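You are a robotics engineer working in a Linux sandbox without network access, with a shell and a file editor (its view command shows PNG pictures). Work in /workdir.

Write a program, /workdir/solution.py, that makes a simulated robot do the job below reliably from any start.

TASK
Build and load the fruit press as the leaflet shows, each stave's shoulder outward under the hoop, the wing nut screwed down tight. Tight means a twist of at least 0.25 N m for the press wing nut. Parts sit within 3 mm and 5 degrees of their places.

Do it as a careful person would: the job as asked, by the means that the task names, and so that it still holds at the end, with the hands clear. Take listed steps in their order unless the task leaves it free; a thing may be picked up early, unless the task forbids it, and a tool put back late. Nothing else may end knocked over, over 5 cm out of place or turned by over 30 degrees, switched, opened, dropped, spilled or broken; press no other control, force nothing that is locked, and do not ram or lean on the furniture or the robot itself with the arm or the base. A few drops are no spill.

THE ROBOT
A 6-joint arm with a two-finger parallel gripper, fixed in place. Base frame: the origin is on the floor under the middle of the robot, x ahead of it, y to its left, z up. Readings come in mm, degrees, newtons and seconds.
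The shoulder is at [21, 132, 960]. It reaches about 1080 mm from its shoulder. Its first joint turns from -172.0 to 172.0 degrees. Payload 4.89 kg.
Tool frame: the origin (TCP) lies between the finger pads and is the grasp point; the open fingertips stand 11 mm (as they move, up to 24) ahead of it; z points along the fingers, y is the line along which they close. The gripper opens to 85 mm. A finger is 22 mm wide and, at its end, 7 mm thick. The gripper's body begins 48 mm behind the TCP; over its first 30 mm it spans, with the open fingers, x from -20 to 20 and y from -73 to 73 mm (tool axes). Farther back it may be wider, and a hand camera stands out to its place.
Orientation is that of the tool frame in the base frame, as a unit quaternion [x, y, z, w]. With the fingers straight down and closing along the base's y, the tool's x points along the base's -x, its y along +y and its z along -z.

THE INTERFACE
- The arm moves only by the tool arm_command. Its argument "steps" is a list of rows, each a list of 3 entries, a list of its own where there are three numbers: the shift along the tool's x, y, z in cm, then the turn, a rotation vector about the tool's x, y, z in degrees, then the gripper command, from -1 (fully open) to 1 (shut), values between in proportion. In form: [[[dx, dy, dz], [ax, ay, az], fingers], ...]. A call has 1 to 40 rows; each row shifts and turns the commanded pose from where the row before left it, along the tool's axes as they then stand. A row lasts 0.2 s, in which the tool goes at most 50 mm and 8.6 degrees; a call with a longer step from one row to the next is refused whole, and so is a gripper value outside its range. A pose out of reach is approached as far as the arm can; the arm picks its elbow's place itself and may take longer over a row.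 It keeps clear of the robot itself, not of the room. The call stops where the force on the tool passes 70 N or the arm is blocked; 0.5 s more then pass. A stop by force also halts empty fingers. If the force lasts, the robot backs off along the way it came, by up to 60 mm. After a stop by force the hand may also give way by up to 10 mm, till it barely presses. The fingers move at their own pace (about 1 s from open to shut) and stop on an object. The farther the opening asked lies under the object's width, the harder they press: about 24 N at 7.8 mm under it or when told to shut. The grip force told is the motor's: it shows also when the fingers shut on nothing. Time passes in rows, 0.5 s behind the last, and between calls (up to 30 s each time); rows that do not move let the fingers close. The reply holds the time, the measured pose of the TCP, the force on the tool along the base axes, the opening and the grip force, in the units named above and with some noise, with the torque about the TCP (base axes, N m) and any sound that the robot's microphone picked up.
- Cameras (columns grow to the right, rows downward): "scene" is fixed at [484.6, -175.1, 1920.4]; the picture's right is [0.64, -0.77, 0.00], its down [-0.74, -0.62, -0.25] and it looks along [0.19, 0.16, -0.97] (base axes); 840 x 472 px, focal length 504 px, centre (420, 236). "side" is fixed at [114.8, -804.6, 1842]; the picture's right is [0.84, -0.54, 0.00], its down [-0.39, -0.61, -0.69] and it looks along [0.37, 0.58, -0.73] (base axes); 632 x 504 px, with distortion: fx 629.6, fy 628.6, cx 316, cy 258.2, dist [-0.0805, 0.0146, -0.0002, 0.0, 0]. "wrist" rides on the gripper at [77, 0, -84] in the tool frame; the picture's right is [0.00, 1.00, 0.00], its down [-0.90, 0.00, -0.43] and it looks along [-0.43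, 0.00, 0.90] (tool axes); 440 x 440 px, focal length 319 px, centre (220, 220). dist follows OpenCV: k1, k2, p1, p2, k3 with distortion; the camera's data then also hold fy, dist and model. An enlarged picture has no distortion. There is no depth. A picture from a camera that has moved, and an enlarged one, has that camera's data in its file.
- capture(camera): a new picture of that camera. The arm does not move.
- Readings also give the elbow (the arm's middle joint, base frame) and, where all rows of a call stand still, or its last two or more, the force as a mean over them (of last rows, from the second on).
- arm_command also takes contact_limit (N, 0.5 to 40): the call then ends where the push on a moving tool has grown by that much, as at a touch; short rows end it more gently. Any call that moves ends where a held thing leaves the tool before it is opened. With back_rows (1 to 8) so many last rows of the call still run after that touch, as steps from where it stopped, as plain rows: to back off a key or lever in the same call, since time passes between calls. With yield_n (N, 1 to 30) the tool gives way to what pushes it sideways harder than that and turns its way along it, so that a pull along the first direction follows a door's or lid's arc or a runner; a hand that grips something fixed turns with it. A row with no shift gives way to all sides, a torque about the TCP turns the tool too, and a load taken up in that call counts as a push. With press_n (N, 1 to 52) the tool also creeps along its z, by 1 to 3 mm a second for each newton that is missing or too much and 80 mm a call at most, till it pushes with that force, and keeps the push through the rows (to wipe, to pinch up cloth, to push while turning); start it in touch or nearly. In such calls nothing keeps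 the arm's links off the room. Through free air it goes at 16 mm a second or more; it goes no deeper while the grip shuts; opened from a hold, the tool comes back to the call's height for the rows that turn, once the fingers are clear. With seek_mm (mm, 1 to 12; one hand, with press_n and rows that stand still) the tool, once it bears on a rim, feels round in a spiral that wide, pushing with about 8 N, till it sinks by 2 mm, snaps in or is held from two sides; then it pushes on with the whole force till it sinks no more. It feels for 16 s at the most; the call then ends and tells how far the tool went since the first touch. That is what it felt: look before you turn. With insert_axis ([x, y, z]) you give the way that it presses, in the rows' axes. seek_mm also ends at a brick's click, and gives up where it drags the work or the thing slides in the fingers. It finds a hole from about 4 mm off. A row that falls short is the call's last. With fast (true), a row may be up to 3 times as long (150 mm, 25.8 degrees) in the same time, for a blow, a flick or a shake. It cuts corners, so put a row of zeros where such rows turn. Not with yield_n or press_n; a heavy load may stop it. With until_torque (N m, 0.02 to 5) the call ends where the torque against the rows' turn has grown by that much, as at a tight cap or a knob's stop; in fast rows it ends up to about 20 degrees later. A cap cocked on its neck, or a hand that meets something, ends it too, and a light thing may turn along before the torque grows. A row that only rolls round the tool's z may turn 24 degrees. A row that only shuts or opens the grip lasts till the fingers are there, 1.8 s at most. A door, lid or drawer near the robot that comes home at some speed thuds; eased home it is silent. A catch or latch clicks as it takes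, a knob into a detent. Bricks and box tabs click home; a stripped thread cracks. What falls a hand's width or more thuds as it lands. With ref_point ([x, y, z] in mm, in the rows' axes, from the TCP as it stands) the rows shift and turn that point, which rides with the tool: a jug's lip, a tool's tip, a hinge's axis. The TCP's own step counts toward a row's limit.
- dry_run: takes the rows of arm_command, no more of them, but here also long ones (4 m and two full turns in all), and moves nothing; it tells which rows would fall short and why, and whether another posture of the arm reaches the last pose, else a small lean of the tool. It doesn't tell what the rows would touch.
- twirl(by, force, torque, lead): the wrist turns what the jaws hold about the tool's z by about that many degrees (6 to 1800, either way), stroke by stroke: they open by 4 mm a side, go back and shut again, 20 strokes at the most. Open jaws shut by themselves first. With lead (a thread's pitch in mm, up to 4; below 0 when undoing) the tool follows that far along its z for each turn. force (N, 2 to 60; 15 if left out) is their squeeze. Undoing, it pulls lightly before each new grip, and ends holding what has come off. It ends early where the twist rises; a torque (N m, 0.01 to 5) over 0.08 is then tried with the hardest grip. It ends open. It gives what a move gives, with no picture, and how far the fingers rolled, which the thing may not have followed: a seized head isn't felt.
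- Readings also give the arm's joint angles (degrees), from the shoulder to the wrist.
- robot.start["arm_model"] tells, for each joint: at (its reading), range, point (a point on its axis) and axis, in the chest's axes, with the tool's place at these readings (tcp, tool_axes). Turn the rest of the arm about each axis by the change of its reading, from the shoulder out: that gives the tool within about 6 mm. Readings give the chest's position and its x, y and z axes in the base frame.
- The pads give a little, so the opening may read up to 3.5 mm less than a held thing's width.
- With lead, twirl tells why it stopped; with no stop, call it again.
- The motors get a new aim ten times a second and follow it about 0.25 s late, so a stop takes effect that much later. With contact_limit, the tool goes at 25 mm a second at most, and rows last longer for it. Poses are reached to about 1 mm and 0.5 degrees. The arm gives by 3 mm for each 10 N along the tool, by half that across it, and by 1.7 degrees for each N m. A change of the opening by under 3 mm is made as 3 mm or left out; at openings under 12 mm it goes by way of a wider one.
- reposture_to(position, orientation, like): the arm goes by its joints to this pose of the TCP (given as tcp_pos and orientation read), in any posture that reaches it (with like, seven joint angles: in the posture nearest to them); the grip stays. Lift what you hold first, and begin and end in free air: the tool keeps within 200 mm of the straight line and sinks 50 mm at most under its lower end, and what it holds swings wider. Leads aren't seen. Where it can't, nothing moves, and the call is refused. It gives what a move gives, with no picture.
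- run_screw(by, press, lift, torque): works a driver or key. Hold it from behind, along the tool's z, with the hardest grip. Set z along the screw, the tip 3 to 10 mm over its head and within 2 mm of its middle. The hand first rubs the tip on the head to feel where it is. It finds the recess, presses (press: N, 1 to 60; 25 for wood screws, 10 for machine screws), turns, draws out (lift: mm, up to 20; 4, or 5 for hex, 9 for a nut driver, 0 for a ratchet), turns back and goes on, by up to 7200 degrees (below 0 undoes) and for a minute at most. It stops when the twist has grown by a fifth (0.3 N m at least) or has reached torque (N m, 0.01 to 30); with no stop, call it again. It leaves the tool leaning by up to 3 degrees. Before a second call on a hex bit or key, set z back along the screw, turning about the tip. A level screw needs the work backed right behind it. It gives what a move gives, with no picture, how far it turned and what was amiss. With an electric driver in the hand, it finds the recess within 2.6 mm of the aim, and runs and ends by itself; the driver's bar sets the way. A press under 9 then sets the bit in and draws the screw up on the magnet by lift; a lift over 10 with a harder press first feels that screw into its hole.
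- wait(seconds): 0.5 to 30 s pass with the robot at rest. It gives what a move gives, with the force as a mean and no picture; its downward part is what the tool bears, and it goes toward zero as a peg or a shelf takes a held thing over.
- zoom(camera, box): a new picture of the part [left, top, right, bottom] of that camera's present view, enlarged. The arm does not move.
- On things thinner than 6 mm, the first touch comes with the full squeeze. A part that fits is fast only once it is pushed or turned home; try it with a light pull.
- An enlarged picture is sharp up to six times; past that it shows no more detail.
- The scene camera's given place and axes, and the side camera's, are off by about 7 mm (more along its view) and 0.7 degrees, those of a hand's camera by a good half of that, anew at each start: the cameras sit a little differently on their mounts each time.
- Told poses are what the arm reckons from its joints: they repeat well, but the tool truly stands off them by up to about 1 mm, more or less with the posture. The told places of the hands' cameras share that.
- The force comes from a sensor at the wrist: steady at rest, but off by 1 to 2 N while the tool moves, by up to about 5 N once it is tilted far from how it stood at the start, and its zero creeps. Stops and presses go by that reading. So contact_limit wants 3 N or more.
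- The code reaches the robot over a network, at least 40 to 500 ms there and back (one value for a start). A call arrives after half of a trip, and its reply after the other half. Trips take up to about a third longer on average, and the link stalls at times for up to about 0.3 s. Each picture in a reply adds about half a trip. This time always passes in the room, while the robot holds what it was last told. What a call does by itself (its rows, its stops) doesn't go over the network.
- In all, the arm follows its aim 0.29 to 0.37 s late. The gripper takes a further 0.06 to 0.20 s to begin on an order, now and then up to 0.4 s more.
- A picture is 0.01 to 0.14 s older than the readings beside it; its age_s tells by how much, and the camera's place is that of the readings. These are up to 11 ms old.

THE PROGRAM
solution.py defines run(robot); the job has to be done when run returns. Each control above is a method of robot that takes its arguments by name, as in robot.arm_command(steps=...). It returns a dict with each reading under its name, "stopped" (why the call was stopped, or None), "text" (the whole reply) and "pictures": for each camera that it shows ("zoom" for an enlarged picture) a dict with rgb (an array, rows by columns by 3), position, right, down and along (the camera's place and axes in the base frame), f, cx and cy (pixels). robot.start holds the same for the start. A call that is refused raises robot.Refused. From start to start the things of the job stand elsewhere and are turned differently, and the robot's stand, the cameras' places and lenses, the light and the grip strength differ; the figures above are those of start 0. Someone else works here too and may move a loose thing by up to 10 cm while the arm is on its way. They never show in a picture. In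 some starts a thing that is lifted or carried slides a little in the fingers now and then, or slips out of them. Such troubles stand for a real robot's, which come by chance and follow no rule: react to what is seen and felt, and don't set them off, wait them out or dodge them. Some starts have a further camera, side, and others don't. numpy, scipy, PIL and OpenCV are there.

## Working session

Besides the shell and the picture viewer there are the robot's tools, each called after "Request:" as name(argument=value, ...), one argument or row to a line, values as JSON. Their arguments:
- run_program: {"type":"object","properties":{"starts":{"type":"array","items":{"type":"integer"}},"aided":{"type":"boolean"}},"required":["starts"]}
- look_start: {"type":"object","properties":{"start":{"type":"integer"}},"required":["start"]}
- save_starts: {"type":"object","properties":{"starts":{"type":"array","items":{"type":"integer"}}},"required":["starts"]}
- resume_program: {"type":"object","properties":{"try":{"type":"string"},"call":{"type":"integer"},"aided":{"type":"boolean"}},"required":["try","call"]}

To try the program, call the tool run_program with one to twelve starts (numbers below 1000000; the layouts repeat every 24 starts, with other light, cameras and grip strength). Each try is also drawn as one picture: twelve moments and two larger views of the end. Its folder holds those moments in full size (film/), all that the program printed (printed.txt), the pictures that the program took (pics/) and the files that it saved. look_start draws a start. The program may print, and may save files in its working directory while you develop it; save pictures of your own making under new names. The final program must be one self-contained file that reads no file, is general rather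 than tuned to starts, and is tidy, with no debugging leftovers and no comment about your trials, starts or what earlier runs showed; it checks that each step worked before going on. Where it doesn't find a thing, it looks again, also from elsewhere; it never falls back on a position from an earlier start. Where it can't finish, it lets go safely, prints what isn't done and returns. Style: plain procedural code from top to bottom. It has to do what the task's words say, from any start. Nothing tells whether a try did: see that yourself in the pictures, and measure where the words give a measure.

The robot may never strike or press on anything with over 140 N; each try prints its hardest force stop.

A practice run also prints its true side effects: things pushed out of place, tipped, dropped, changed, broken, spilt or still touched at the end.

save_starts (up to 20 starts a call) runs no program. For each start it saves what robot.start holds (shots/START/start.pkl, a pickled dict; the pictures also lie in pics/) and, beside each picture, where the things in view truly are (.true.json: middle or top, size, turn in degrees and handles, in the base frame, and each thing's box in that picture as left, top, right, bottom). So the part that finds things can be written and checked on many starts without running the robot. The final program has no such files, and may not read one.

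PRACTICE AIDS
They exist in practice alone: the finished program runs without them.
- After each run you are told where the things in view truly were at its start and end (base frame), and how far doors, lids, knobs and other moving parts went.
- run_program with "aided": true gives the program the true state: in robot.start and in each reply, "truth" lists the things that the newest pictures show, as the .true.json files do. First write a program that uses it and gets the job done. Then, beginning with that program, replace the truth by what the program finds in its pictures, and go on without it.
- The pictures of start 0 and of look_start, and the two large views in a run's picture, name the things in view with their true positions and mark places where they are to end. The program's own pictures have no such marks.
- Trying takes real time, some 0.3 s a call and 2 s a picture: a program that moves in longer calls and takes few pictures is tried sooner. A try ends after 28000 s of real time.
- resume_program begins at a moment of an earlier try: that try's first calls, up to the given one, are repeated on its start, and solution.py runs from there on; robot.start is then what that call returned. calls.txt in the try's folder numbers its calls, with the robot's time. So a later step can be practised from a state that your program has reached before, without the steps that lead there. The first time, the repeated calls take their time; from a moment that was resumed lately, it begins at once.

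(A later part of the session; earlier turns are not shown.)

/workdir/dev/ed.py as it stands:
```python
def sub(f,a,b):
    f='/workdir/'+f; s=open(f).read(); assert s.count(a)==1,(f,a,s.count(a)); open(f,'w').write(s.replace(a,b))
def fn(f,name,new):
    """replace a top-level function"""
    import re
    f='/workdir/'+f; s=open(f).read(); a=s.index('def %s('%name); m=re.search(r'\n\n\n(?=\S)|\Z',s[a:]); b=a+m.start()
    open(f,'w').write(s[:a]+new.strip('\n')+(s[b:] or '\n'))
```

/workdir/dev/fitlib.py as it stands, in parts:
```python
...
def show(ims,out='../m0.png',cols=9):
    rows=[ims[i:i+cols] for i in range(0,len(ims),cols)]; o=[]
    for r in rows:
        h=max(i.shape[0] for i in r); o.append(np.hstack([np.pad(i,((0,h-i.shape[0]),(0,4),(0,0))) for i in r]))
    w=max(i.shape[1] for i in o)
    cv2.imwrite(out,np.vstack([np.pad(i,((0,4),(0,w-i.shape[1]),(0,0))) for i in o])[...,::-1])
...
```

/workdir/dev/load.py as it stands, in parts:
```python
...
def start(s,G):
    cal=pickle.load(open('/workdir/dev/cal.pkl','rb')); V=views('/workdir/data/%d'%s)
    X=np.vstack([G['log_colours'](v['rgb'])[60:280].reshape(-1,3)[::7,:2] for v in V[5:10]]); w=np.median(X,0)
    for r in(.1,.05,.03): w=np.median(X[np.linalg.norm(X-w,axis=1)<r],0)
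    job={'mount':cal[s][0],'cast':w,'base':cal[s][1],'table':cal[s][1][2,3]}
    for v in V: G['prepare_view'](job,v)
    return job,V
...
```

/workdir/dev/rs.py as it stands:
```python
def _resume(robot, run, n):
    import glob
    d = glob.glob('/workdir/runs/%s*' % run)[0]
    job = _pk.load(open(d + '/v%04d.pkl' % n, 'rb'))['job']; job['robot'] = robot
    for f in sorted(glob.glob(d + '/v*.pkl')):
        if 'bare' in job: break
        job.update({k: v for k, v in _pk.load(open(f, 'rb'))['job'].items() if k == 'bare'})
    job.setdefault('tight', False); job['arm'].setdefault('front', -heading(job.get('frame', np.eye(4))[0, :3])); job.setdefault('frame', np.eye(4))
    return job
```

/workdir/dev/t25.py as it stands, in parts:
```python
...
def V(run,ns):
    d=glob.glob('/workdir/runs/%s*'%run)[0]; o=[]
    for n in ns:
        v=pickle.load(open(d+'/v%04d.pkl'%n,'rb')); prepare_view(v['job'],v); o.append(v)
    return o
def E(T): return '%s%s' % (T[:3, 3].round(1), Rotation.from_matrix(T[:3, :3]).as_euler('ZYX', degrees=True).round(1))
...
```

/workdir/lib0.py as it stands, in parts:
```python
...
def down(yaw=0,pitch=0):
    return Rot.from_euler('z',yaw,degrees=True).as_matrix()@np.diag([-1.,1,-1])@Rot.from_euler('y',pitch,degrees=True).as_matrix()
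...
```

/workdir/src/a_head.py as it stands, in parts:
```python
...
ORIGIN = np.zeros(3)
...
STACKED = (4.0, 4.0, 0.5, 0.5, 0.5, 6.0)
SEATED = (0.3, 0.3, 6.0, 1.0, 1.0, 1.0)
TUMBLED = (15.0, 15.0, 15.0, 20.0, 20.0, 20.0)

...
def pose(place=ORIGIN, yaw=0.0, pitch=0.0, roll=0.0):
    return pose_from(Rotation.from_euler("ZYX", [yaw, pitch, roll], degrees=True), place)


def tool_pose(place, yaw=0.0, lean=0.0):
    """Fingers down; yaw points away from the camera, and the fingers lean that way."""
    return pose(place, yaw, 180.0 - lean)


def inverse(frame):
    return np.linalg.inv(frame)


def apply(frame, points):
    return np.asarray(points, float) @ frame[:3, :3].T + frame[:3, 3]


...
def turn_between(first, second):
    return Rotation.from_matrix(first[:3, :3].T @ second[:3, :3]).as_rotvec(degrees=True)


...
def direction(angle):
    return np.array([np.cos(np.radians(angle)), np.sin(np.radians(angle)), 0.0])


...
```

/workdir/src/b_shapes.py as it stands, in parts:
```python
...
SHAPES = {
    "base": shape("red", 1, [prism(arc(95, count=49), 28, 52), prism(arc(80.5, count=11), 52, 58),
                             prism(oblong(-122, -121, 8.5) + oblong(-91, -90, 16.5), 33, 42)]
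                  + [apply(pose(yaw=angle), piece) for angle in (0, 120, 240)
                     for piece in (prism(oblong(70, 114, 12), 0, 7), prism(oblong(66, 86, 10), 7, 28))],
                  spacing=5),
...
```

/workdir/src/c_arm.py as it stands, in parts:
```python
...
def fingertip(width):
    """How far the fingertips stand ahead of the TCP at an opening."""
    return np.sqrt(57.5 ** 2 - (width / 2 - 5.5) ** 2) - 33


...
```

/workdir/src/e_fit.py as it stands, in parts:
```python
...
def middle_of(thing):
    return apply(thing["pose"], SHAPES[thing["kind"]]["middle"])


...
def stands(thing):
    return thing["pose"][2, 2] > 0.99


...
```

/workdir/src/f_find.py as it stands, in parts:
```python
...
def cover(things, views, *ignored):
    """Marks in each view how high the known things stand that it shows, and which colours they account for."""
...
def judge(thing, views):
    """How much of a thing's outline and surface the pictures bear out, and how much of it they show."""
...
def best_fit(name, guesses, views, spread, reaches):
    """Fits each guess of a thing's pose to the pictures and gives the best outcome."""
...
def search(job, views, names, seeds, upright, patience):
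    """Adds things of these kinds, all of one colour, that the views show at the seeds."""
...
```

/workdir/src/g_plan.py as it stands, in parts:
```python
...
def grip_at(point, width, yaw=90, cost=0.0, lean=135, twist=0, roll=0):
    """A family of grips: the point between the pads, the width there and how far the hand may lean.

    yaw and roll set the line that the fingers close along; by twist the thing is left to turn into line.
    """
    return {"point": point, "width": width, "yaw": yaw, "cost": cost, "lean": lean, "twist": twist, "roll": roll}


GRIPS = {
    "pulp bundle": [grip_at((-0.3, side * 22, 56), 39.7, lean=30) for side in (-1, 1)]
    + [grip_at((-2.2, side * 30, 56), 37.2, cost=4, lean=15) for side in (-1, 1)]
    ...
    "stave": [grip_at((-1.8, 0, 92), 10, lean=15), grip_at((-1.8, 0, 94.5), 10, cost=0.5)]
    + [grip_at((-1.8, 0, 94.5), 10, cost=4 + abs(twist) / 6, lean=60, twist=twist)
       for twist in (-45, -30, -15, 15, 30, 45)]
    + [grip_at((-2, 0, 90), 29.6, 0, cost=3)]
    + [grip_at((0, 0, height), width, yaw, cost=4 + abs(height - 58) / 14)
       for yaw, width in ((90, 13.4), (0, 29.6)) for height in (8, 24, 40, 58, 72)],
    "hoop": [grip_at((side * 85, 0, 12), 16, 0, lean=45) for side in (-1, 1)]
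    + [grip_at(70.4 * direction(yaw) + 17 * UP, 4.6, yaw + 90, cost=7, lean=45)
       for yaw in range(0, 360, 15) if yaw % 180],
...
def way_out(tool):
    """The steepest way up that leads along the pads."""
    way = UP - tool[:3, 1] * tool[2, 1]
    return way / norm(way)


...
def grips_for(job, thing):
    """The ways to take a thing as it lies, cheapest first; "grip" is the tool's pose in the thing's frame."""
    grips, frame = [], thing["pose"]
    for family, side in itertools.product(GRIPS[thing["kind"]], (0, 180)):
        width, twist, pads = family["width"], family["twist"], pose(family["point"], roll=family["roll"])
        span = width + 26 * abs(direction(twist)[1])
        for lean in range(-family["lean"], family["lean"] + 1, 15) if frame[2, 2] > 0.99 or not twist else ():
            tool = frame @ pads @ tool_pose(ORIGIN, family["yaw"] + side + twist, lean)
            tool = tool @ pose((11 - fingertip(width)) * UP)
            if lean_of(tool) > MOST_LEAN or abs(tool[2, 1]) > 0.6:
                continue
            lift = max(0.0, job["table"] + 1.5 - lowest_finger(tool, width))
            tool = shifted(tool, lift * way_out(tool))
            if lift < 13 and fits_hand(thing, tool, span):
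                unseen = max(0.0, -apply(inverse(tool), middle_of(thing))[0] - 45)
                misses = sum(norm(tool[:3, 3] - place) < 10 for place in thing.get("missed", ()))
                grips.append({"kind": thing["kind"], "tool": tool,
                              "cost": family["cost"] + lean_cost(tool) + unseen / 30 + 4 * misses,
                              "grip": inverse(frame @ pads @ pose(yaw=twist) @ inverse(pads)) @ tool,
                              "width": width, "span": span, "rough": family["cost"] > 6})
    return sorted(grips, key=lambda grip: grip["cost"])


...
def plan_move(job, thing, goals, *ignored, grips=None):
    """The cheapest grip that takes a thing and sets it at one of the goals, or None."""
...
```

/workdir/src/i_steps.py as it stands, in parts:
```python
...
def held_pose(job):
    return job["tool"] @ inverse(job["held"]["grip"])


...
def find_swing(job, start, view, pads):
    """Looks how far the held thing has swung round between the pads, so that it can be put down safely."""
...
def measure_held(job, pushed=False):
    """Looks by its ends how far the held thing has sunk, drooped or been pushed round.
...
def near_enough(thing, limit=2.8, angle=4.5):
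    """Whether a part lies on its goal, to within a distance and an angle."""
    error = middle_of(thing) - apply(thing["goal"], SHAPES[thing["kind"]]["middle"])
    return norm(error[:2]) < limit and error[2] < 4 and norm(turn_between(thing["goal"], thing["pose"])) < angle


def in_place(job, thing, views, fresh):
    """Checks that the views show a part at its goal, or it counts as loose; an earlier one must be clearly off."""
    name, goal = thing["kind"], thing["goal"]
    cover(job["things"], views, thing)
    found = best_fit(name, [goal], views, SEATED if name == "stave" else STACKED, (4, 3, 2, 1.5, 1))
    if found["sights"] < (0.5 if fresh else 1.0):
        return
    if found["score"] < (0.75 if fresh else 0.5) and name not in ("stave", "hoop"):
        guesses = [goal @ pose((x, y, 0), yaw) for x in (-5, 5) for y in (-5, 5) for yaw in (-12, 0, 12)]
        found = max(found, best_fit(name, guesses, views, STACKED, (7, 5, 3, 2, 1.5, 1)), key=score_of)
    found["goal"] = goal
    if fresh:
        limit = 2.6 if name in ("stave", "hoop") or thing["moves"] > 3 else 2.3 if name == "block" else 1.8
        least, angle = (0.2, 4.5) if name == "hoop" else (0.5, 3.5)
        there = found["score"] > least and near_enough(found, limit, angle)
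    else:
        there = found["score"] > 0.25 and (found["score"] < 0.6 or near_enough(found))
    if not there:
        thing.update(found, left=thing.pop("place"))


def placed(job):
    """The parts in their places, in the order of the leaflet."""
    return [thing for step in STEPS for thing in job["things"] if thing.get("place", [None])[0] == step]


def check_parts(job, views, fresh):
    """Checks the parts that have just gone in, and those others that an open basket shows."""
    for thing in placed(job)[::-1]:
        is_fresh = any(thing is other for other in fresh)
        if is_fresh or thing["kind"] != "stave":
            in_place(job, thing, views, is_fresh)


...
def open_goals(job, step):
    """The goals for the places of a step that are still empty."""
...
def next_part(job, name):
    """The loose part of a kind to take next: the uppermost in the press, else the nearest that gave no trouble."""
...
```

```bash
cd /workdir; cp -r src dev/src_bak8; python - <<'E'
import sys; sys.path.insert(0,'dev')
from ed import *
f='src/g_plan.py'
fn(f,'grip_at','''def grip_at(point, width, yaw=90, cost=0.0, lean=135, pitch=0, roll=0, give=None, span=None):
    """A family of grips: the point between the pads, the width there and how far the hand may lean.

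    yaw, pitch and roll turn the pads. With give, the fingers shut from a wider span and move the thing by that.
    """
    return {"pads": pose(point, 0, pitch, roll), "width": width, "yaw": yaw, "cost": cost, "lean": lean,
            "give": pose() if give is None else give, "span": span or width}
''')
sub(f,'''GRIPS = {
''','''# The hoop is held by a lug with the fingers' edges braced against its ring, or else it may swing down.
GRIPS = {
''')
sub(f,'''    + [grip_at((-1.8, 0, 94.5), 10, cost=4 + abs(twist) / 6, lean=60, twist=twist)
       for twist in (-45, -30, -15, 15, 30, 45)]
''','''    + [grip_at((-1.8, 0, 94.5), 10, cost=4 + twist / 6, lean=60, give=pose(yaw=side * twist), span=span)
       for side in (-1, 1) for twist, span in ((15, 16.7), (30, 23), (45, 28.4))]
''')
sub(f,'''    "hoop": [grip_at((side * 85, 0, 12), 16, 0, lean=45) for side in (-1, 1)]
''','''    "hoop": [grip_at((side * radius, 0, 12), 16, 0, lean=0, pitch=side * pitch, give=pose((-1.4 * side, 0, 0)), span=42)
             for side in (-1, 1) for radius, pitch in ((82.1, 0), (83.9, 15), (84.6, 30))]
    + [grip_at((side * 85, 0, 12), 16, 0, cost=7, lean=45) for side in (-1, 1)]
''')
sub(f,'''        width, twist, pads = family["width"], family["twist"], pose(family["point"], roll=family["roll"])
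        span = width + 26 * abs(direction(twist)[1])
        for lean in range(-family["lean"], family["lean"] + 1, 15) if frame[2, 2] > 0.99 or not twist else ():
            tool = frame @ pads @ tool_pose(ORIGIN, family["yaw"] + side + twist, lean)
''','''        width, span, pads = family["width"], family["span"], thing["pose"] @ family["pads"] @ family["give"]
        twists = family["give"][0, 0] < 1
        for lean in range(-family["lean"], family["lean"] + 1, 15) if stands(thing) or not twists else ():
            tool = pads @ tool_pose(ORIGIN, family["yaw"] + side, lean)
''')
sub(f,'''"grip": inverse(frame @ pads @ pose(yaw=twist) @ inverse(pads)) @ tool,''','''"grip": family["pads"] @ inverse(pads) @ tool,''')
sub(f,'''    grips, frame = [], thing["pose"]
''','''    grips = []
''')
E
grep -n "twist" src/g_plan.py; cd dev; cat t37.py; cat > t47.py <<'E'
exec(open('t25.py').read().split("if __name__")[0])
import re
seen=set()
for d in sorted(glob.glob('/workdir/runs/0[3-6]*'))[::-1]:
    try: L=open(d+'/log.txt').read()
    except: continue
    m=re.search(r'#(\d+) t\d+ TAKE True hoop',L); s=int(d.split('start')[1])
    if not m or s in seen or d[14:17] in ('066','067','068','069'): continue
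    n=int(m[1])-4
    if not glob.glob(d+'/v%04d.pkl'%n): continue
    try: job=_resume(None,d[14:],n)
    except Exception as e: print(d,e); continue
    if 'edges' not in job: continue
    seen.add(s); job['arm']=ARM(job) if 0 else job['arm']
    hoop=next_part(job,'hoop'); p=plan_move(job,hoop,open_goals(job,'the hoop'))
    print(d[14:],s%24,p and '%s o%.0f c%.1f'%(E(p['grip']),p['opening'],p['total']))
E
python t47.py 2>&1 | sort -k2n | sed 's/  */ /g' | cut -c1-100
```

```text
25:    + [grip_at((-1.8, 0, 94.5), 10, cost=4 + twist / 6, lean=60, give=pose(yaw=side * twist), span=span)
26:       for side in (-1, 1) for twist, span in ((15, 16.7), (30, 23), (45, 28.4))]
111:        twists = family["give"][0, 0] < 1
112:        for lean in range(-family["lean"], family["lean"] + 1, 15) if stands(thing) or not twists else ():
exec(open('t25.py').read().split("if __name__")[0])
ims=[]
for a in sys.argv[1:]:
    r,n=a.split(':'); job=_resume(None,r,int(n)); v=V(r,[int(n)])[0]
    take_view=lambda *a: v
    g0=job['held']['grip'].copy(); t0=time.time(); ok=measure_held(job,True)
    t={'kind':job['held']['kind'],'pose':held_pose(job)}; judge(t,[v])
    print(a,ok,E(g0@inverse(job['held']['grip'])),'s%.2f v%.2f'%(t['score'],t['sights']),'%.1fs'%(time.time()-t0))
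    ims.append(overlay(v,[t],G,1))
show(ims,5)
048_start72 0 [87.4 0. 27.6][-180. -15. -180.] o64 c3.6
061_start96 0 [-87.4 0. 27.6][ -0. -15. 180.] o64 c3.6
062_start120 0 [87.4 0. 27.6][-180. -15. -180.] o64 c3.6
052_start73 1 [87.4 0. 25. ][180. -15. 180.] o64 c3.5
061_start97 1 [87.4 -0. 27.6][-180. -15. -180.] o64 c3.5
062_start121 1 [87.4 0. 27.6][-180. -15. -180.] o64 c3.5
049_start74 2 None
062_start122 2 [87.4 -0. 27.6][-180. -15. -180.] o64 c3.5
048_start75 3 [87.4 -0. 27.6][-180. -15. -180.] o64 c3.5
061_start99 3 [87.4 0. 27.6][-180. -15. -180.] o64 c3.5
062_start123 3 [87.4 -0. 27.6][-180. -15. -180.] o64 c3.5
048_start76 4 [-87.4 -0. 27.6][ -0. -15. 180.] o64 c3.7
062_start124 4 [-87.4 -0. 27.6][ -0. -15. 180.] o64 c3.7
048_start77 5 [-87.4 0. 27.6][ -0. -15. 180.] o64 c3.7
061_start101 5 [-87.4 0. 27.6][ -0. -15. 180.] o64 c3.7
062_start125 5 [-87.4 0. 27.6][ -0. -15. 180.] o64 c3.7
048_start78 6 [-87.4 -0. 27.6][ -0. -15. 180.] o64 c3.6
061_start102 6 [-87.4 -0. 27.6][ -0. -15. 180.] o64 c3.6
048_start79 7 [87.4 0. 27.6][180. -15. 180.] o64 c3.7
061_start103 7 [-87.4 0. 27.6][ -0. -15. 180.] o64 c3.7
061_start104 8 [-87.4 0. 27.6][ -0. -15. 180.] o64 c3.7
057_start81 9 [-87.4 0. 27.6][ -0. -15. 180.] o64 c3.6
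061_start105 9 [-87.4 -0. 27.6][ 0. -15. 180.] o64 c3.6
053_start82 10 [87.4 -0. 27.6][-180. -15. -180.] o64 c3.6
061_start106 10 [-87.4 0. 27.6][ -0. -15. 180.] o64 c3.6
053_start83 11 [87.4 0. 27.6][-180. -15. -180.] o64 c3.5
061_start107 11 [-87.4 0. 27.6][ 0. -15. 180.] o64 c3.5
053_start84 12 [87.4 0. 27.6][-180. -15. -180.] o64 c3.5
062_start108 12 [-87.4 0. 27.6][ -0. -15. 180.] o64 c3.5
053_start86 14 [82.1 0. 25.9][180. 0. 180.] o64 c3.9
062_start110 14 [82.1 0. 25.9][-180. 0. -180.] o64 c3.9
053_start87 15 [87.4 0. 27.6][-180. -15. -180.] o64 c3.6
062_start111 15 [87.4 0. 27.6][-180. -15. -180.] o64 c3.6
```

```bash
cd /workdir/dev; cat > t48.py <<'E'
exec(open('t25.py').read().split("if __name__")[0])
import re
for d in sorted(glob.glob('/workdir/runs/0[5-6]*')):
    try: L=open(d+'/log.txt').read()
    except: continue
    for n in re.findall(r'#(\d+) t\d+ +held ho',L):
        n=int(n); r=d[14:]
        try: job=_resume(None,r,n)
        except: continue
        v=V(r,[n])[0]; take_view=lambda *a: v
        g0=job['held']['grip'].copy(); start={'kind':'hoop','pose':held_pose(job)}
        cover(job['things'],[v],start)
        f=best_fit('hoop',[start['pose']],[v],(2,2,1,1,1,3),(3,2,1)); judge(start,[v])
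        pads, up = job["tool"] @ pose((0, 0, fingertip(job["width"]) - 8)), way_out(job["tool"])
        pads[:3, 0], pads[:3, 2] = np.cross(up, pads[:3, 1]), -up
        find_swing(job,start,v,pads); t={'kind':'hoop','pose':held_pose(job)}; judge(t,[v]); a=E(g0@inverse(job['held']['grip']))
        job['held']['grip']=g0.copy(); del v['height']; v['height']=np.zeros_like(v['clear']); ok=measure_held(job,False)
        print(r,n,'s%.2f fit%.2f'%(start['score'],f['score']),'swing',a,'s%.2f'%t['score'],'| now',ok,'%.0f'%turn_between(np.eye(4),g0@inverse(job['held']['grip']))[1])
E
python t48.py 2>&1 | sed 's/  */ /g' | cut -c1-130
```

```text
053_start81 634 s0.10 fit0.25 swing [-68.5 0.5 -71.4][ 1. 72.6 1.1] s0.81 | now False 73
053_start81 637 s0.06 fit0.31 swing [-82.2 0.6 -71.5][ 3.4 82.9 3.4] s0.81 | now False 83
053_start81 641 s0.05 fit0.20 swing [-87.9 0.3 -71.2][ 3.6 87.1 3.5] s0.80 | now False 87
053_start81 725 s0.38 fit0.76 swing [-0.2 0.9 -2.8][ 2.2 1.6 -1.8] s0.75 | now True 0
053_start82 470 s0.82 fit0.84 swing [ 1.3 -0.3 -0.1][0.2 1.3 0.2] s0.88 | now True 0
053_start83 624 s0.75 fit0.72 swing [ 0.1 -0.5 0. ][0.4 1.5 0.5] s0.73 | now True -0
053_start84 489 s0.56 fit0.48 swing [-0.4 0.1 -0.3][-0.1 0.5 0. ] s0.50 | now True 0
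053_start86 379 s0.01 fit0.02 swing [ 6.6 9.8 -60.8][ -5.9 -28.5 15. ] s0.57 | now False -29
053_start86 383 s0.00 fit0.01 swing [0. 0. 0.][-0. 0. 0.] s0.00 | now False -0
053_start86 387 s0.01 fit0.05 swing [0. 0. 0.][-0. 0. 0.] s0.01 | now False -0
053_start86 473 s0.15 fit0.44 swing [-0. 0. 0.][-0. 0. 0.] s0.15 | now False -0
053_start86 586 s0.54 fit0.47 swing [0. 0. 0.][-0. 0. 0.] s0.54 | now True -0
053_start87 370 s0.94 fit0.96 swing [ 1. 0.7 -0.5][-0.5 1.1 -0.5] s0.96 | now True -0
056_start81 13 s0.15 fit0.18 swing [-50.7 -6.8 -71.3][-8.7 59.4 -9.3] s0.84 | now False 60
056_start81 16 s0.15 fit0.19 swing [-72.4 -11. -76.4][-25.3 72.8 -25.8] s0.84 | now False 74
056_start81 19 s0.11 fit0.16 swing [-96.5 -10.8 -77.1][-93. 82.7 -93. ] s0.76 | now False 90
056_start81 22 s0.07 fit0.08 swing [0. 0. 0.][0. 0. 0.] s0.07 | now False -0
057_start81 14 s0.02 fit0.17 swing [-45.5 -0.7 -76.3][-0.7 57.6 -1. ] s0.85 | now False 58
057_start81 18 s0.13 fit0.60 swing [-4.4 0.5 -5.8][ 0.1 -0. 1.8] s0.55 | now False -0
057_start81 46 s0.03 fit0.19 swing [ 15.9 -0. -49.1][ 0.1 -32.1 0.2] s0.88 | now False -32
057_start81 84 s0.31 fit0.57 swing [ 1.9 -1.3 -12.1][-0.4 -4.7 -4.5] s0.54 | now True -0
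061_start101 327 s0.70 fit0.74 swing [-0.2 -1.2 -0.1][0.9 0.3 0.8] s0.75 | now True 0
061_start102 352 s0.64 fit0.61 swing [-0.7 0.2 -0.6][ 0.2 -1.1 -0.7] s0.65 | now True 0
061_start103 343 s0.86 fit0.88 swing [-0.6 -0.1 0.3][-0.1 -1.1 0.3] s0.87 | now True 0
061_start104 355 s0.11 fit0.16 swing [-12.7 0. -42.8][ 0. 28.8 -0. ] s0.89 | now True 18
061_start104 359 s0.41 fit0.85 swing [-1.6 0.2 -7.9][0.1 4.4 0. ] s0.85 | now True -0
061_start104 391 s0.18 fit0.39 swing [ 2.8 -0.3 -23.7][ 0.2 -15.7 -0.2] s0.56 | now False -16
061_start104 395 s0.54 fit0.88 swing [ 0.2 0.6 -3.7][-0.3 -2.8 0.4] s0.88 | now True 0
061_start104 454 s0.10 fit0.35 swing [ 1.8 0. -19.6][ -0.1 -12.4 -0.4] s0.51 | now True -10
061_start105 362 s0.01 fit0.20 swing [-42.2 -0.6 -70.8][-0.7 55.3 -0.8] s0.91 | now False 55
061_start105 365 s0.26 fit0.89 swing [-1.4 -0.1 -2.9][-0.1 1.7 0.2] s0.90 | now True 2
061_start105 395 s0.72 fit0.71 swing [ 0.1 -0. -0.5][0. 0.1 0.3] s0.71 | now True -0
061_start106 388 s0.77 fit0.83 swing [ 0.2 0.6 -0.4][ 0.4 -0.3 -0.1] s0.83 | now True -0
061_start107 336 s0.79 fit0.82 swing [-0.5 -0.1 -0.1][-0.1 -0.6 0.4] s0.83 | now True 0
061_start96 415 s0.78 fit0.96 swing [ 0.3 -0.3 -0.3][-0.2 -0.9 0.1] s0.95 | now True 0
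061_start97 358 s0.92 fit0.90 swing [ 0.1 -0.2 -0. ][ 0.1 1. -0.2] s0.92 | now True -0
061_start99 477 s0.68 fit0.76 swing [ 1.1 0.9 -1.2][-0.7 1.1 -0.7] s0.77 | now True 0
062_start108 328 s0.59 fit0.61 swing [ 0.4 0.4 -0.2][ 0.2 -0.5 0.2] s0.62 | now True 0
062_start110 457 s0.69 fit0.66 swing [ 0.4 0.3 -0.4][-0.2 1.4 0.2] s0.71 | now True 0
062_start111 438 s0.68 fit0.84 swing [ 2.2 -4.9 1.1][4. 2.3 6.9] s0.86 | now True 0
062_start111 536 s0.76 fit0.76 swing [ 1. -0.3 -0.5][ 0.2 0.7 -0.1] s0.77 | now True -0
062_start111 629 s0.47 fit0.43 swing [ 0. 0. -0.][-0. 0. -0.] s0.47 | now False 0
062_start120 520 s0.84 fit0.83 swing [ 0.8 0.1 -0.2][-0.1 1.4 -0.1] s0.84 | now True 0
062_start121 343 s0.62 fit0.68 swing [ 0.2 -0.7 -0.6][0.5 1. 0.1] s0.69 | now True 0
062_start122 326 s0.18 fit0.27 swing [ 0. 0. -0.][0. 0. 0.] s0.18 | now False -9
062_start122 330 s0.15 fit0.24 swing [0. 0. 0.][ 0. 0. -0.] s0.15 | now True -14
062_start122 334 s0.04 fit0.20 swing [ 10.2 -0.1 -39.9][ -0.1 -26.8 -1. ] s0.79 | now False -27
062_start122 337 s0.12 fit0.21 swing [ 0. -0. 0.][-0. 0. 0.] s0.12 | now False 0
062_start122 363 s0.17 fit0.24 swing [ 7.5 -0.1 -32.9][ 0.1 -21.1 0. ] s0.53 | now False -21
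062_start122 366 s0.09 fit0.27 swing [ 0. -0. -0.][0. 0. 0.] s0.09 | now False 0
062_start122 391 s0.14 fit0.24 swing [ 3.6 -0. -20.9][ 0. -13.7 0. ] s0.52 | now True -11
062_start123 403 s0.56 fit0.56 swing [ 1.4 1.4 -0.3][-1.2 1.4 -1.8] s0.56 | now True 0
062_start124 409 s0.32 fit0.55 swing [-0.2 -0.1 -3.7][-0.1 2. 0.2] s0.55 | now True 0
062_start125 600 s0.74 fit0.73 swing [ 1.5 2.3 -0.3][-2. 1.9 -3.5] s0.77 | now True -0
068_start122 15 s0.06 fit0.28 swing [ 2.1 0.1 -29.1][ -0. -17.2 0.4] s0.72 | now True -11
068_start122 19 s0.21 fit0.85 swing [ 0.8 0.5 -10.8][-0.3 -8.5 -0.1] s0.86 | now True -7
068_start122 23 s0.09 fit0.11 swing [0. 0. 0.][0. 0. 0.] s0.09 | now True -11
068_start122 27 s0.02 fit0.09 swing [-0. 0. 0.][-0. 0. -0.] s0.02 | now False 3
068_start122 31 s0.08 fit0.14 swing [ 2.4 0.5 -21.2][ -0.4 -15.1 -0.3] s0.66 | now False -15
068_start122 35 s0.12 fit0.24 swing [ 0. -0. 0.][0. 0. 0.] s0.12 | now False 0
```

```bash
cd /workdir/dev; cat > t43.py <<'E'
exec(open('t25.py').read().split("if __name__")[0])
import re
for d in sorted(glob.glob('/workdir/runs/0[456]*')):
    r=d[14:]
    if r<'048': continue
    try: L=open(d+'/log.txt').read()
    except: continue
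    for n in re.findall(r'#(\d+) t\d+ +CHECK \w+ hoop',L)[-1:]:
        n=int(n); job=_resume(None,r,n); vs=V(r,[n-2,n]); o=[]
        tr=[apply(job['frame'],t['centre']) for v in vs for t in v['truth'] or [] if t['name']=='oak stave']
        for t in sorted((t for t in placed(job) if t['kind']=='stave'),key=lambda t:t['place']):
            cover(job['things'],vs,t); f0=best_fit('stave',[t['goal']],vs,SEATED,(4,3,2,1.5,1))
            f=best_fit('stave',[t['goal']@pose(pitch=a) for a in (-6,-3,3,6)],vs,SEATED,(2,1.5,1))
            if f['score']<f0['score']+0.08: f=f0
            e=apply(inverse(t['goal']),middle_of(f))-SHAPES['stave']['middle']
            te=min((apply(inverse(t['goal']),c)-SHAPES['stave']['middle'] for c in tr),key=norm) if tr else [9]
            if abs(e[0])>1.5 or 1.4<abs(te[0])<8 or f['score']<0.55: o.append('%d:%.1f(%.0f)s%d/%d,v%.1f'%(t['place'][1],e[0],te[0],100*f['score'],100*f0['score'],f['sights']))
        print(r,' '.join(o))
E
time python t43.py; ../lg 062_start122 borne | awk '{n=substr($1,2)+0} n>=322 && n<=340'
```

```text
048_start72 
048_start73 
048_start75 
048_start76 
048_start77 
048_start78 
048_start79 
049_start74 1:-3.3(-3)s81/65,v1.1 6:-0.2(-1)s81/81,v1.1 7:-0.5(-2)s84/84,v1.1 8:-0.7(-2)s81/81,v1.0
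050_start73 8:-0.2(-1)s76/76,v1.2 9:1.9(1)s68/55,v1.1
051_start73 
052_start73 
053_start82 
053_start83 
053_start84 
053_start86 
053_start87 
055_start82 
061_start101 
061_start102 
061_start103 
061_start104 1:-2.1(9)s80/80,v1.2
061_start105 
061_start106 
061_start107 
061_start96 
061_start97 
061_start99 
062_start108 
062_start110 
062_start111 
062_start120 
062_start121 
062_start122 1:-2.9(-2)s83/60,v1.1 2:-2.9(-3)s74/60,v1.1 3:0.0(-2)s66/66,v1.0
062_start123 
062_start124 
062_start125 
#322 borne True ho 0.81 grip
#326 borne False ho 0.27 held
#330 borne False ho 0.24 held
#334 borne False ho 0.20 held
#337 borne False ho 0.21 held
real	0m34.571s
user	0m33.878s
sys	0m0.344s
```

```bash
cd /workdir; python - <<'E'
import sys; sys.path.insert(0,'dev')
from ed import *
f='src/i_steps.py'
sub(f,'''    if found["score"] < (0.75 if fresh else 0.5) and name not in ("stave", "hoop"):
''','''    if name == "stave" and found["score"] < 0.75:
        leaning = best_fit(name, [goal @ pose(pitch=lean) for lean in (-6, -3, 3, 6)], views, SEATED, (2, 1.5, 1))
        found = leaning if leaning["score"] > found["score"] + 0.1 else found
    elif name != "hoop" and found["score"] < (0.75 if fresh else 0.5):
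''')
E
cd dev; cat > t49.py <<'E'
exec(open('t25.py').read().split("if __name__")[0])
import re
_bf=best_fit; N=0
for d in sorted(glob.glob('/workdir/runs/0[456]*')):
    r=d[14:]
    if r<'048' or '062_start125'<r: continue
    try: L=open(d+'/log.txt').read()
    except: continue
    ns={}
    for n,k in re.findall(r'#(\d+) t\d+ +CHECK \w+ (hoop|block|stave)',L): ns[int(n)]=k
    for n,k in ns.items():
        job=_resume(None,r,n); four=re.search(r'#%d t\d+ inspect_press \S+ \[(.*?)\]'%n,L)
        vs=V(r,[int(x) for x in four[1].split(',')] if four else [n-2,n]); o=[]
        tr=[apply(job['frame'],t['centre']) for v in vs for t in v['truth'] or [] if t['name']=='oak stave']
        for t in [t for t in placed(job) if t['kind']=='stave']:
            i=t['place'][1]; in_place(job,t,vs,k=='stave'); N+=1
            if 'left' in t and 'place' not in t:
                e=apply(inverse(t['goal']),middle_of(t))-SHAPES['stave']['middle']
                te=min((apply(inverse(t['goal']),c)-SHAPES['stave']['middle'] for c in tr),key=norm) if tr else [9]
                o.append('%d:%.1f(%.0f)s%d,v%.1f'%(i,e[0],te[0],100*t['score'],t['sights']))
        if o: print(r,n,k,len(vs),' '.join(o),flush=True)
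print(N)
E
time python t49.py
```

```text
048_start72 375 hoop 2 7:-0.2(9)s75,v1.1
048_start72 396 block 2 7:-0.1(9)s70,v1.1 6:0.5(9)s85,v1.0
048_start73 351 hoop 2 0:0.1(9)s75,v1.0 5:-0.4(9)s79,v1.0
048_start73 376 block 2 1:-0.3(9)s78,v1.1 0:0.3(9)s74,v1.0 9:0.4(9)s86,v1.0 5:-0.4(9)s76,v1.0 7:-0.0(9)s77,v1.0
048_start73 401 block 2 1:0.1(9)s80,v1.1 5:-0.4(9)s79,v1.0
048_start73 423 block 2 1:-0.2(9)s82,v1.1 5:-0.2(9)s84,v1.0
048_start74 334 stave 2 0:3.0(9)s55,v1.3 8:0.1(9)s61,v1.4
048_start75 374 block 2 3:0.4(9)s79,v1.1
048_start75 416 block 2 3:0.3(9)s80,v1.1 2:0.1(9)s81,v1.0 6:0.4(9)s84,v1.1
048_start75 438 block 2 3:0.5(9)s83,v1.1
048_start76 337 hoop 2 1:-0.4(9)s78,v1.0 9:0.5(9)s80,v1.0 3:0.2(9)s75,v1.2 7:-0.2(9)s79,v1.0
048_start76 366 block 2 9:0.2(9)s75,v1.0
048_start77 356 hoop 2 5:-0.2(9)s79,v1.0 1:-0.6(9)s78,v1.1 7:-0.2(9)s79,v1.0
048_start77 377 block 2 5:-0.4(9)s79,v1.0 7:-0.4(9)s81,v1.0
048_start77 398 block 2 5:-0.3(9)s84,v1.0
048_start77 419 block 2 5:-0.1(9)s81,v1.0 3:0.2(9)s80,v1.1 1:-0.4(9)s83,v1.1
048_start77 441 block 2 5:-0.4(9)s80,v1.0
048_start78 359 hoop 2 4:-0.1(9)s82,v1.3
048_start78 384 block 2 9:0.1(9)s77,v1.0 7:-0.1(9)s74,v1.1 4:0.1(9)s81,v1.3 5:-0.4(9)s72,v1.1
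048_start78 409 block 2 5:-0.5(9)s69,v1.0
048_start78 430 block 2 7:-0.2(9)s77,v1.0 2:-0.2(9)s76,v1.1 5:-0.2(9)s71,v1.1
048_start78 451 block 2 7:0.2(9)s75,v1.0 2:-0.2(9)s82,v1.0 5:-0.5(9)s69,v1.1
048_start79 485 hoop 2 9:0.6(9)s76,v1.0
048_start79 506 block 2 9:0.4(9)s75,v1.0 0:-0.1(9)s76,v1.0 7:-0.4(9)s72,v1.0
048_start79 549 block 2 7:-0.3(9)s70,v1.0 6:0.5(9)s86,v1.0
048_start79 571 block 2 7:-0.1(9)s70,v1.0 6:0.3(9)s87,v1.0
049_start74 11 stave 4 0:3.3(4)s49,v2.6 8:-0.4(1)s34,v2.4
050_start73 74 block 2 1:-0.3(-0)s77,v1.1 3:0.4(0)s68,v1.1
050_start73 99 block 2 1:-0.3(-0)s75,v1.1
050_start73 153 block 2 1:-0.4(-0)s74,v1.1 3:0.5(0)s70,v1.1 5:-0.0(0)s81,v1.0
050_start73 253 hoop 4 2:-0.3(0)s69,v2.1
051_start73 78 block 2 5:-0.5(-0)s78,v1.0
051_start73 100 block 2 1:-0.3(-0)s81,v1.1
051_start73 121 block 2 5:-0.3(-0)s76,v1.0
051_start73 149 block 4 5:-3.1(-2)s77,v1.9
052_start73 25 block 2 1:-0.3(-0)s79,v1.1 0:0.0(-0)s73,v1.0 9:0.3(-1)s83,v1.0 5:-0.3(0)s76,v1.0
052_start73 106 block 2 1:0.0(-0)s77,v1.1 5:-0.4(0)s80,v1.0
052_start73 252 hoop 2 9:1.1(-0)s80,v1.0
052_start73 308 block 2 1:-0.1(0)s79,v1.1 5:-0.3(0)s79,v1.0 7:-0.3(-0)s81,v1.0
053_start81 658 stave 4 0:0.5(4)s36,v2.3 8:0.6(2)s35,v2.2
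053_start82 478 hoop 2 2:0.1(-0)s76,v1.1 3:0.5(-0)s79,v1.2
053_start82 507 block 2 2:0.0(-0)s80,v1.0 0:0.2(-1)s76,v1.0 9:-0.1(-0)s82,v1.0 3:0.5(-0)s83,v1.1
053_start82 535 block 4 2:0.1(-0)s72,v1.9
053_start82 617 block 4 2:0.2(-0)s72,v1.9
053_start82 775 block 4 2:0.0(-0)s73,v1.9 3:0.3(-0)s68,v2.0
053_start82 870 block 4 2:0.3(-0)s73,v1.9
053_start83 660 hoop 4 8:0.2(-1)s62,v1.8
053_start83 772 block 4 8:0.3(-1)s65,v2.1
053_start83 845 block 4 8:0.3(-1)s62,v2.1
053_start84 497 hoop 2 5:0.1(-1)s83,v1.0
053_start84 556 block 2 1:-0.7(0)s77,v1.2 5:0.2(-1)s80,v1.1
053_start84 577 block 2 1:-0.6(0)s81,v1.1 0:-0.2(1)s76,v1.0 5:0.1(-1)s77,v1.0
053_start84 614 block 2 2:-0.3(0)s77,v1.0 1:-0.5(0)s82,v1.1 5:0.2(-1)s75,v1.0
053_start84 636 block 2 3:0.5(-1)s79,v1.1 1:-0.1(0)s80,v1.0
053_start86 404 stave 4 1:-2.7(-3)s71,v1.5 8:-1.9(-2)s75,v2.4 6:-2.9(-3)s69,v1.9 7:-2.1(-2)s79,v2.3
053_start86 544 stave 4 1:-2.6(-3)s83,v2.3
053_start86 594 hoop 2 5:0.5(0)s80,v1.2
053_start86 615 block 2 5:0.3(0)s79,v1.0
053_start86 637 block 2 5:0.5(0)s83,v1.2
053_start86 686 block 2 5:0.6(0)s78,v1.1 7:-0.1(0)s80,v1.1
053_start86 708 block 2 5:0.5(0)s80,v1.1 7:-0.2(0)s72,v1.1
053_start86 731 block 2 5:0.6(0)s79,v1.1 7:-0.1(0)s77,v1.1 6:0.8(0)s82,v1.0
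053_start87 378 hoop 2 1:-0.1(0)s80,v1.1
055_start82 97 block 4 2:-0.2(-0)s70,v1.9
055_start82 222 hoop 4 2:0.2(-0)s73,v2.0
056_start81 33 stave 4 5:-2.8(-3)s51,v2.0 4:3.0(3)s57,v1.9 0:2.7(2)s78,v1.9 9:-3.0(-3)s52,v2.2 8:-3.1(-4)s86,v2.3
057_start81 57 stave 4 3:0.9(4)s35,v1.7 1:-0.8(-0)s47,v1.6
058_start82 56 block 2 2:-0.3(-0)s81,v1.1 3:0.3(-0)s82,v1.1
061_start101 335 hoop 2 3:0.1(9)s75,v1.1 1:-0.1(9)s81,v1.1 7:-0.0(9)s77,v1.0 9:0.8(9)s78,v1.0
061_start101 356 block 2 1:-0.1(9)s79,v1.1 7:0.0(9)s78,v1.0
061_start101 398 block 2 5:-0.2(9)s79,v1.0 1:-0.2(9)s78,v1.2
061_start101 425 block 2 5:0.1(9)s75,v1.0
061_start102 385 block 2 7:0.0(9)s79,v1.0
061_start102 427 block 2 7:0.0(9)s78,v1.0 6:0.2(9)s84,v1.1
061_start102 448 block 2 7:0.2(9)s76,v1.0 3:0.2(9)s74,v1.1
061_start103 351 hoop 2 2:-0.1(9)s78,v1.0
061_start104 407 stave 4 3:-2.8(9)s81,v2.4
061_start104 462 hoop 2 5:-0.3(9)s78,v1.1
061_start104 487 block 2 5:-0.5(9)s75,v1.1
061_start104 508 block 2 5:-0.1(9)s76,v1.0
061_start104 529 block 2 5:-0.3(9)s81,v1.0
061_start104 550 block 2 5:-0.2(9)s78,v1.0
061_start105 445 block 2 3:0.2(9)s77,v1.1
061_start105 466 block 2 3:0.2(9)s74,v1.1
061_start105 488 block 2 3:0.2(9)s79,v1.1
061_start106 396 hoop 2 2:-0.2(9)s75,v1.1 9:-0.3(9)s78,v1.0
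061_start106 421 block 2 0:-0.0(9)s80,v1.0 9:-0.2(9)s77,v1.0
061_start106 442 block 2 2:-0.7(9)s83,v1.0 9:-0.2(9)s82,v1.0
061_start106 464 block 2 2:-0.5(9)s79,v1.1 3:0.4(9)s83,v1.1
061_start107 344 hoop 2 4:-0.1(9)s73,v1.3
061_start107 386 block 2 4:0.1(9)s76,v1.2
061_start107 408 block 2 2:0.3(9)s76,v1.0 6:0.7(9)s84,v1.1
061_start107 430 block 2 4:0.2(9)s74,v1.1 6:0.5(9)s83,v1.1
061_start96 444 block 2 7:-0.6(9)s75,v1.0
061_start96 486 block 2 7:-0.1(9)s77,v1.0
061_start97 416 block 2 1:-0.0(9)s80,v1.1 5:-0.5(9)s82,v1.0
061_start97 438 block 2 5:-0.1(9)s67,v1.0
061_start97 459 block 2 5:-0.5(9)s71,v1.0
062_start108 336 hoop 2 5:-0.2(0)s77,v1.0
062_start108 357 block 2 1:-0.1(-0)s80,v1.1 5:-0.1(0)s79,v1.0
062_start108 378 block 2 1:-0.4(-0)s78,v1.2 0:0.1(-1)s73,v1.0 5:-0.2(0)s75,v1.0
062_start108 404 block 2 2:-0.4(-0)s82,v1.0 1:-0.2(-0)s76,v1.1 5:-0.2(0)s81,v1.0
062_start108 426 block 2 5:-0.1(0)s74,v1.0
062_start108 556 block 4 7:-0.1(0)s76,v1.7 5:-0.4(0)s71,v1.5
062_start110 465 hoop 2 1:-0.3(-1)s78,v1.0 3:0.4(-0)s81,v1.0 7:-0.6(-0)s72,v1.1
062_start110 486 block 2 1:-0.3(-1)s77,v1.0
062_start110 514 block 4 1:-0.1(-1)s77,v2.2
062_start110 544 block 2 5:0.3(-1)s79,v1.1
062_start110 565 block 2 1:-0.4(-1)s82,v1.0 3:0.2(-0)s83,v1.0 5:0.4(-1)s78,v1.1 6:0.0(0)s85,v1.0
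062_start110 587 block 2 3:0.4(-0)s77,v1.0 5:0.3(-1)s75,v1.1 6:0.0(0)s81,v1.0
062_start110 616 block 4 2:-3.7(-3)s60,v1.8 3:-3.0(-2)s60,v1.7 4:-1.0(-2)s70,v1.9 7:-0.6(3)s2,v1.7
062_start111 393 stave 4 9:-3.1(-3)s66,v1.9 5:-2.6(-3)s61,v1.7
062_start111 495 stave 4 0:-2.9(-3)s57,v1.8 9:-2.1(-3)s79,v2.1 4:-2.7(-3)s49,v2.0
062_start111 588 stave 4 9:-2.5(-3)s87,v2.3
062_start111 714 block 2 7:-0.1(0)s76,v1.0
062_start111 735 block 2 7:-0.6(0)s79,v1.0 5:-0.0(0)s74,v1.1
062_start121 351 hoop 2 5:0.1(0)s76,v1.1
062_start121 376 block 2 5:-0.0(0)s79,v1.0
062_start121 409 block 4 2:0.0(-0)s69,v2.1 9:0.5(-0)s70,v2.1
062_start121 442 block 4 4:0.3(0)s71,v2.3
062_start121 485 block 2 1:0.1(-0)s76,v1.1 3:0.7(-1)s80,v1.1 5:0.1(0)s71,v1.1
062_start121 547 block 2 3:0.7(-1)s76,v1.1 5:0.3(0)s70,v1.1
062_start121 568 block 2 3:0.7(-1)s82,v1.1 5:0.4(0)s67,v1.0
062_start121 597 block 4 7:-0.1(0)s2,v1.8
062_start122 399 hoop 2 1:-2.9(-2)s83,v1.1 0:-0.0(-0)s76,v1.0
062_start122 420 block 2 1:-3.0(-2)s85,v1.0
062_start123 411 hoop 2 0:-0.0(-0)s76,v1.0 7:0.0(-1)s81,v1.1
062_start123 495 block 2 6:0.5(-0)s79,v1.1 7:-0.1(-1)s87,v1.0
062_start124 417 hoop 2 3:-0.1(0)s77,v1.2 5:0.3(-0)s80,v1.1
062_start124 442 block 2 5:0.1(-0)s80,v1.1
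062_start124 467 block 2 5:0.1(-0)s79,v1.1
062_start124 510 block 2 5:0.5(-0)s70,v1.0
062_start125 608 hoop 2 9:0.2(-1)s79,v1.0
062_start125 629 block 2 1:-0.4(-0)s77,v1.1 0:-0.2(0)s76,v1.1
062_start125 650 block 2 1:-0.4(-0)s81,v1.1
062_start125 671 block 2 1:-0.5(-0)s81,v1.1
062_start125 693 block 2 5:0.2(0)s71,v1.0
2593
real	3m53.829s
user	3m51.940s
sys	0m1.151s
```

```bash
cd /workdir; python - <<'E'
import sys; sys.path.insert(0,'dev')
from ed import *
f='src/i_steps.py'
fn(f,'in_place','''def fit_in_place(thing, views, fresh):
    """The pose near its goal that the views bear out best for a part. A stave may lean, or stand high if it is new."""
    name, goal = thing["kind"], thing["goal"]
    spread = STACKED if name != "stave" else POCKETED if fresh else SEATED
    found = best_fit(name, [goal], views, spread, (4, 3, 2, 1.5, 1))
    if name == "stave" and found["score"] < 0.75:
        leaning = best_fit(name, [goal @ pose(pitch=lean) for lean in (-6, -3, 3, 6)], views, SEATED, (2, 1.5, 1))
        return leaning if leaning["score"] > found["score"] + 0.1 else found
    if name not in ("stave", "hoop") and found["sights"] >= 0.5 and found["score"] < (0.75 if fresh else 0.5):
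        guesses = [goal @ pose((x, y, 0), yaw) for x in (-5, 5) for y in (-5, 5) for yaw in (-12, 0, 12)]
        return max(found, best_fit(name, guesses, views, STACKED, (7, 5, 3, 2, 1.5, 1)), key=score_of)
    return found


def in_place(job, thing, views, fresh):
    """Checks that the views show a part at its goal, or it counts as loose; an earlier one must be clearly off."""
    cover(job["things"], views, thing)
    name, found = thing["kind"], dict(fit_in_place(thing, views, fresh), goal=thing["goal"])
    if fresh:
        limit = 2.6 if name in ("stave", "hoop") or thing["moves"] > 3 else 2.3 if name == "block" else 1.8
        least, angle = (0.2, 4.5) if name == "hoop" else (0.5, 3.5)
        there = found["score"] > least and near_enough(found, limit, angle)
    else:
        there = (found["score"] > 0.25 or name == "stave") and (found["score"] < 0.6 or near_enough(found))
    if not there and found["sights"] >= (0.5 if fresh else 1.0):
        thing.update(found, left=thing.pop("place"))
''')
sub(f,'''    """Checks the parts that have just gone in, and those others that an open basket shows."""
    for thing in placed(job)[::-1]:
        is_fresh = any(thing is other for other in fresh)
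        if is_fresh or thing["kind"] != "stave":
            in_place(job, thing, views, is_fresh)
''','''    """Checks the parts that have just gone in, and those others that the views show."""
    for thing in placed(job)[::-1]:
        in_place(job, thing, views, any(thing is other for other in fresh))
''')
sub('src/a_head.py','''SEATED = (0.3, 0.3, 6.0, 1.0, 1.0, 1.0)
''','''POCKETED = (0.3, 0.3, 6.0, 1.0, 1.0, 1.0)
SEATED = (0.3, 0.3, 0.3, 1.0, 1.0, 1.0)
''')
E
cd dev; time python t49.py | cut -c1-150 | head -40
```

```text
048_start74 334 stave 2 0:3.1(9)s58,v1.3 8:0.1(9)s61,v1.4
049_start74 11 stave 4 0:0.4(4)s38,v2.6 8:-0.4(1)s34,v2.4
049_start74 175 hoop 2 1:-3.5(-3)s89,v1.1
051_start73 149 block 4 5:-3.1(-2)s76,v1.9
053_start81 658 stave 4 0:0.5(4)s36,v2.3 8:0.6(2)s35,v2.2
053_start86 404 stave 4 1:-2.7(-3)s72,v1.5 8:-1.9(-2)s75,v2.4 6:-1.0(-3)s47,v2.1 7:-1.7(-2)s68,v2.4
053_start86 544 stave 4 1:-2.6(-3)s84,v2.2
056_start81 33 stave 4 5:-2.6(-3)s46,v2.0 4:2.9(3)s54,v1.9 0:2.6(2)s78,v1.9 9:-3.0(-3)s51,v2.2 8:-3.0(-4)s85,v2.3
057_start81 57 stave 4 3:0.9(4)s35,v1.7 1:-0.8(-0)s47,v1.6
061_start104 407 stave 4 3:-2.8(9)s82,v2.4
061_start104 462 hoop 2 1:-1.7(9)s78,v1.2
062_start110 616 block 4 2:-3.6(-3)s62,v1.8 3:-2.9(-2)s60,v1.7
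062_start111 393 stave 4 9:-3.1(-3)s66,v1.9 5:-2.7(-3)s67,v1.7
062_start111 495 stave 4 0:-0.4(-3)s45,v1.7 9:-2.0(-3)s76,v2.2 4:-0.1(-3)s36,v2.0
062_start111 588 stave 4 9:-2.5(-3)s87,v2.3
062_start121 442 block 4 2:-0.0(-2)s81,v2.0
062_start122 399 hoop 2 2:-2.8(-3)s71,v1.1
2593
real	4m18.690s
user	4m14.951s
sys	0m1.268s
```

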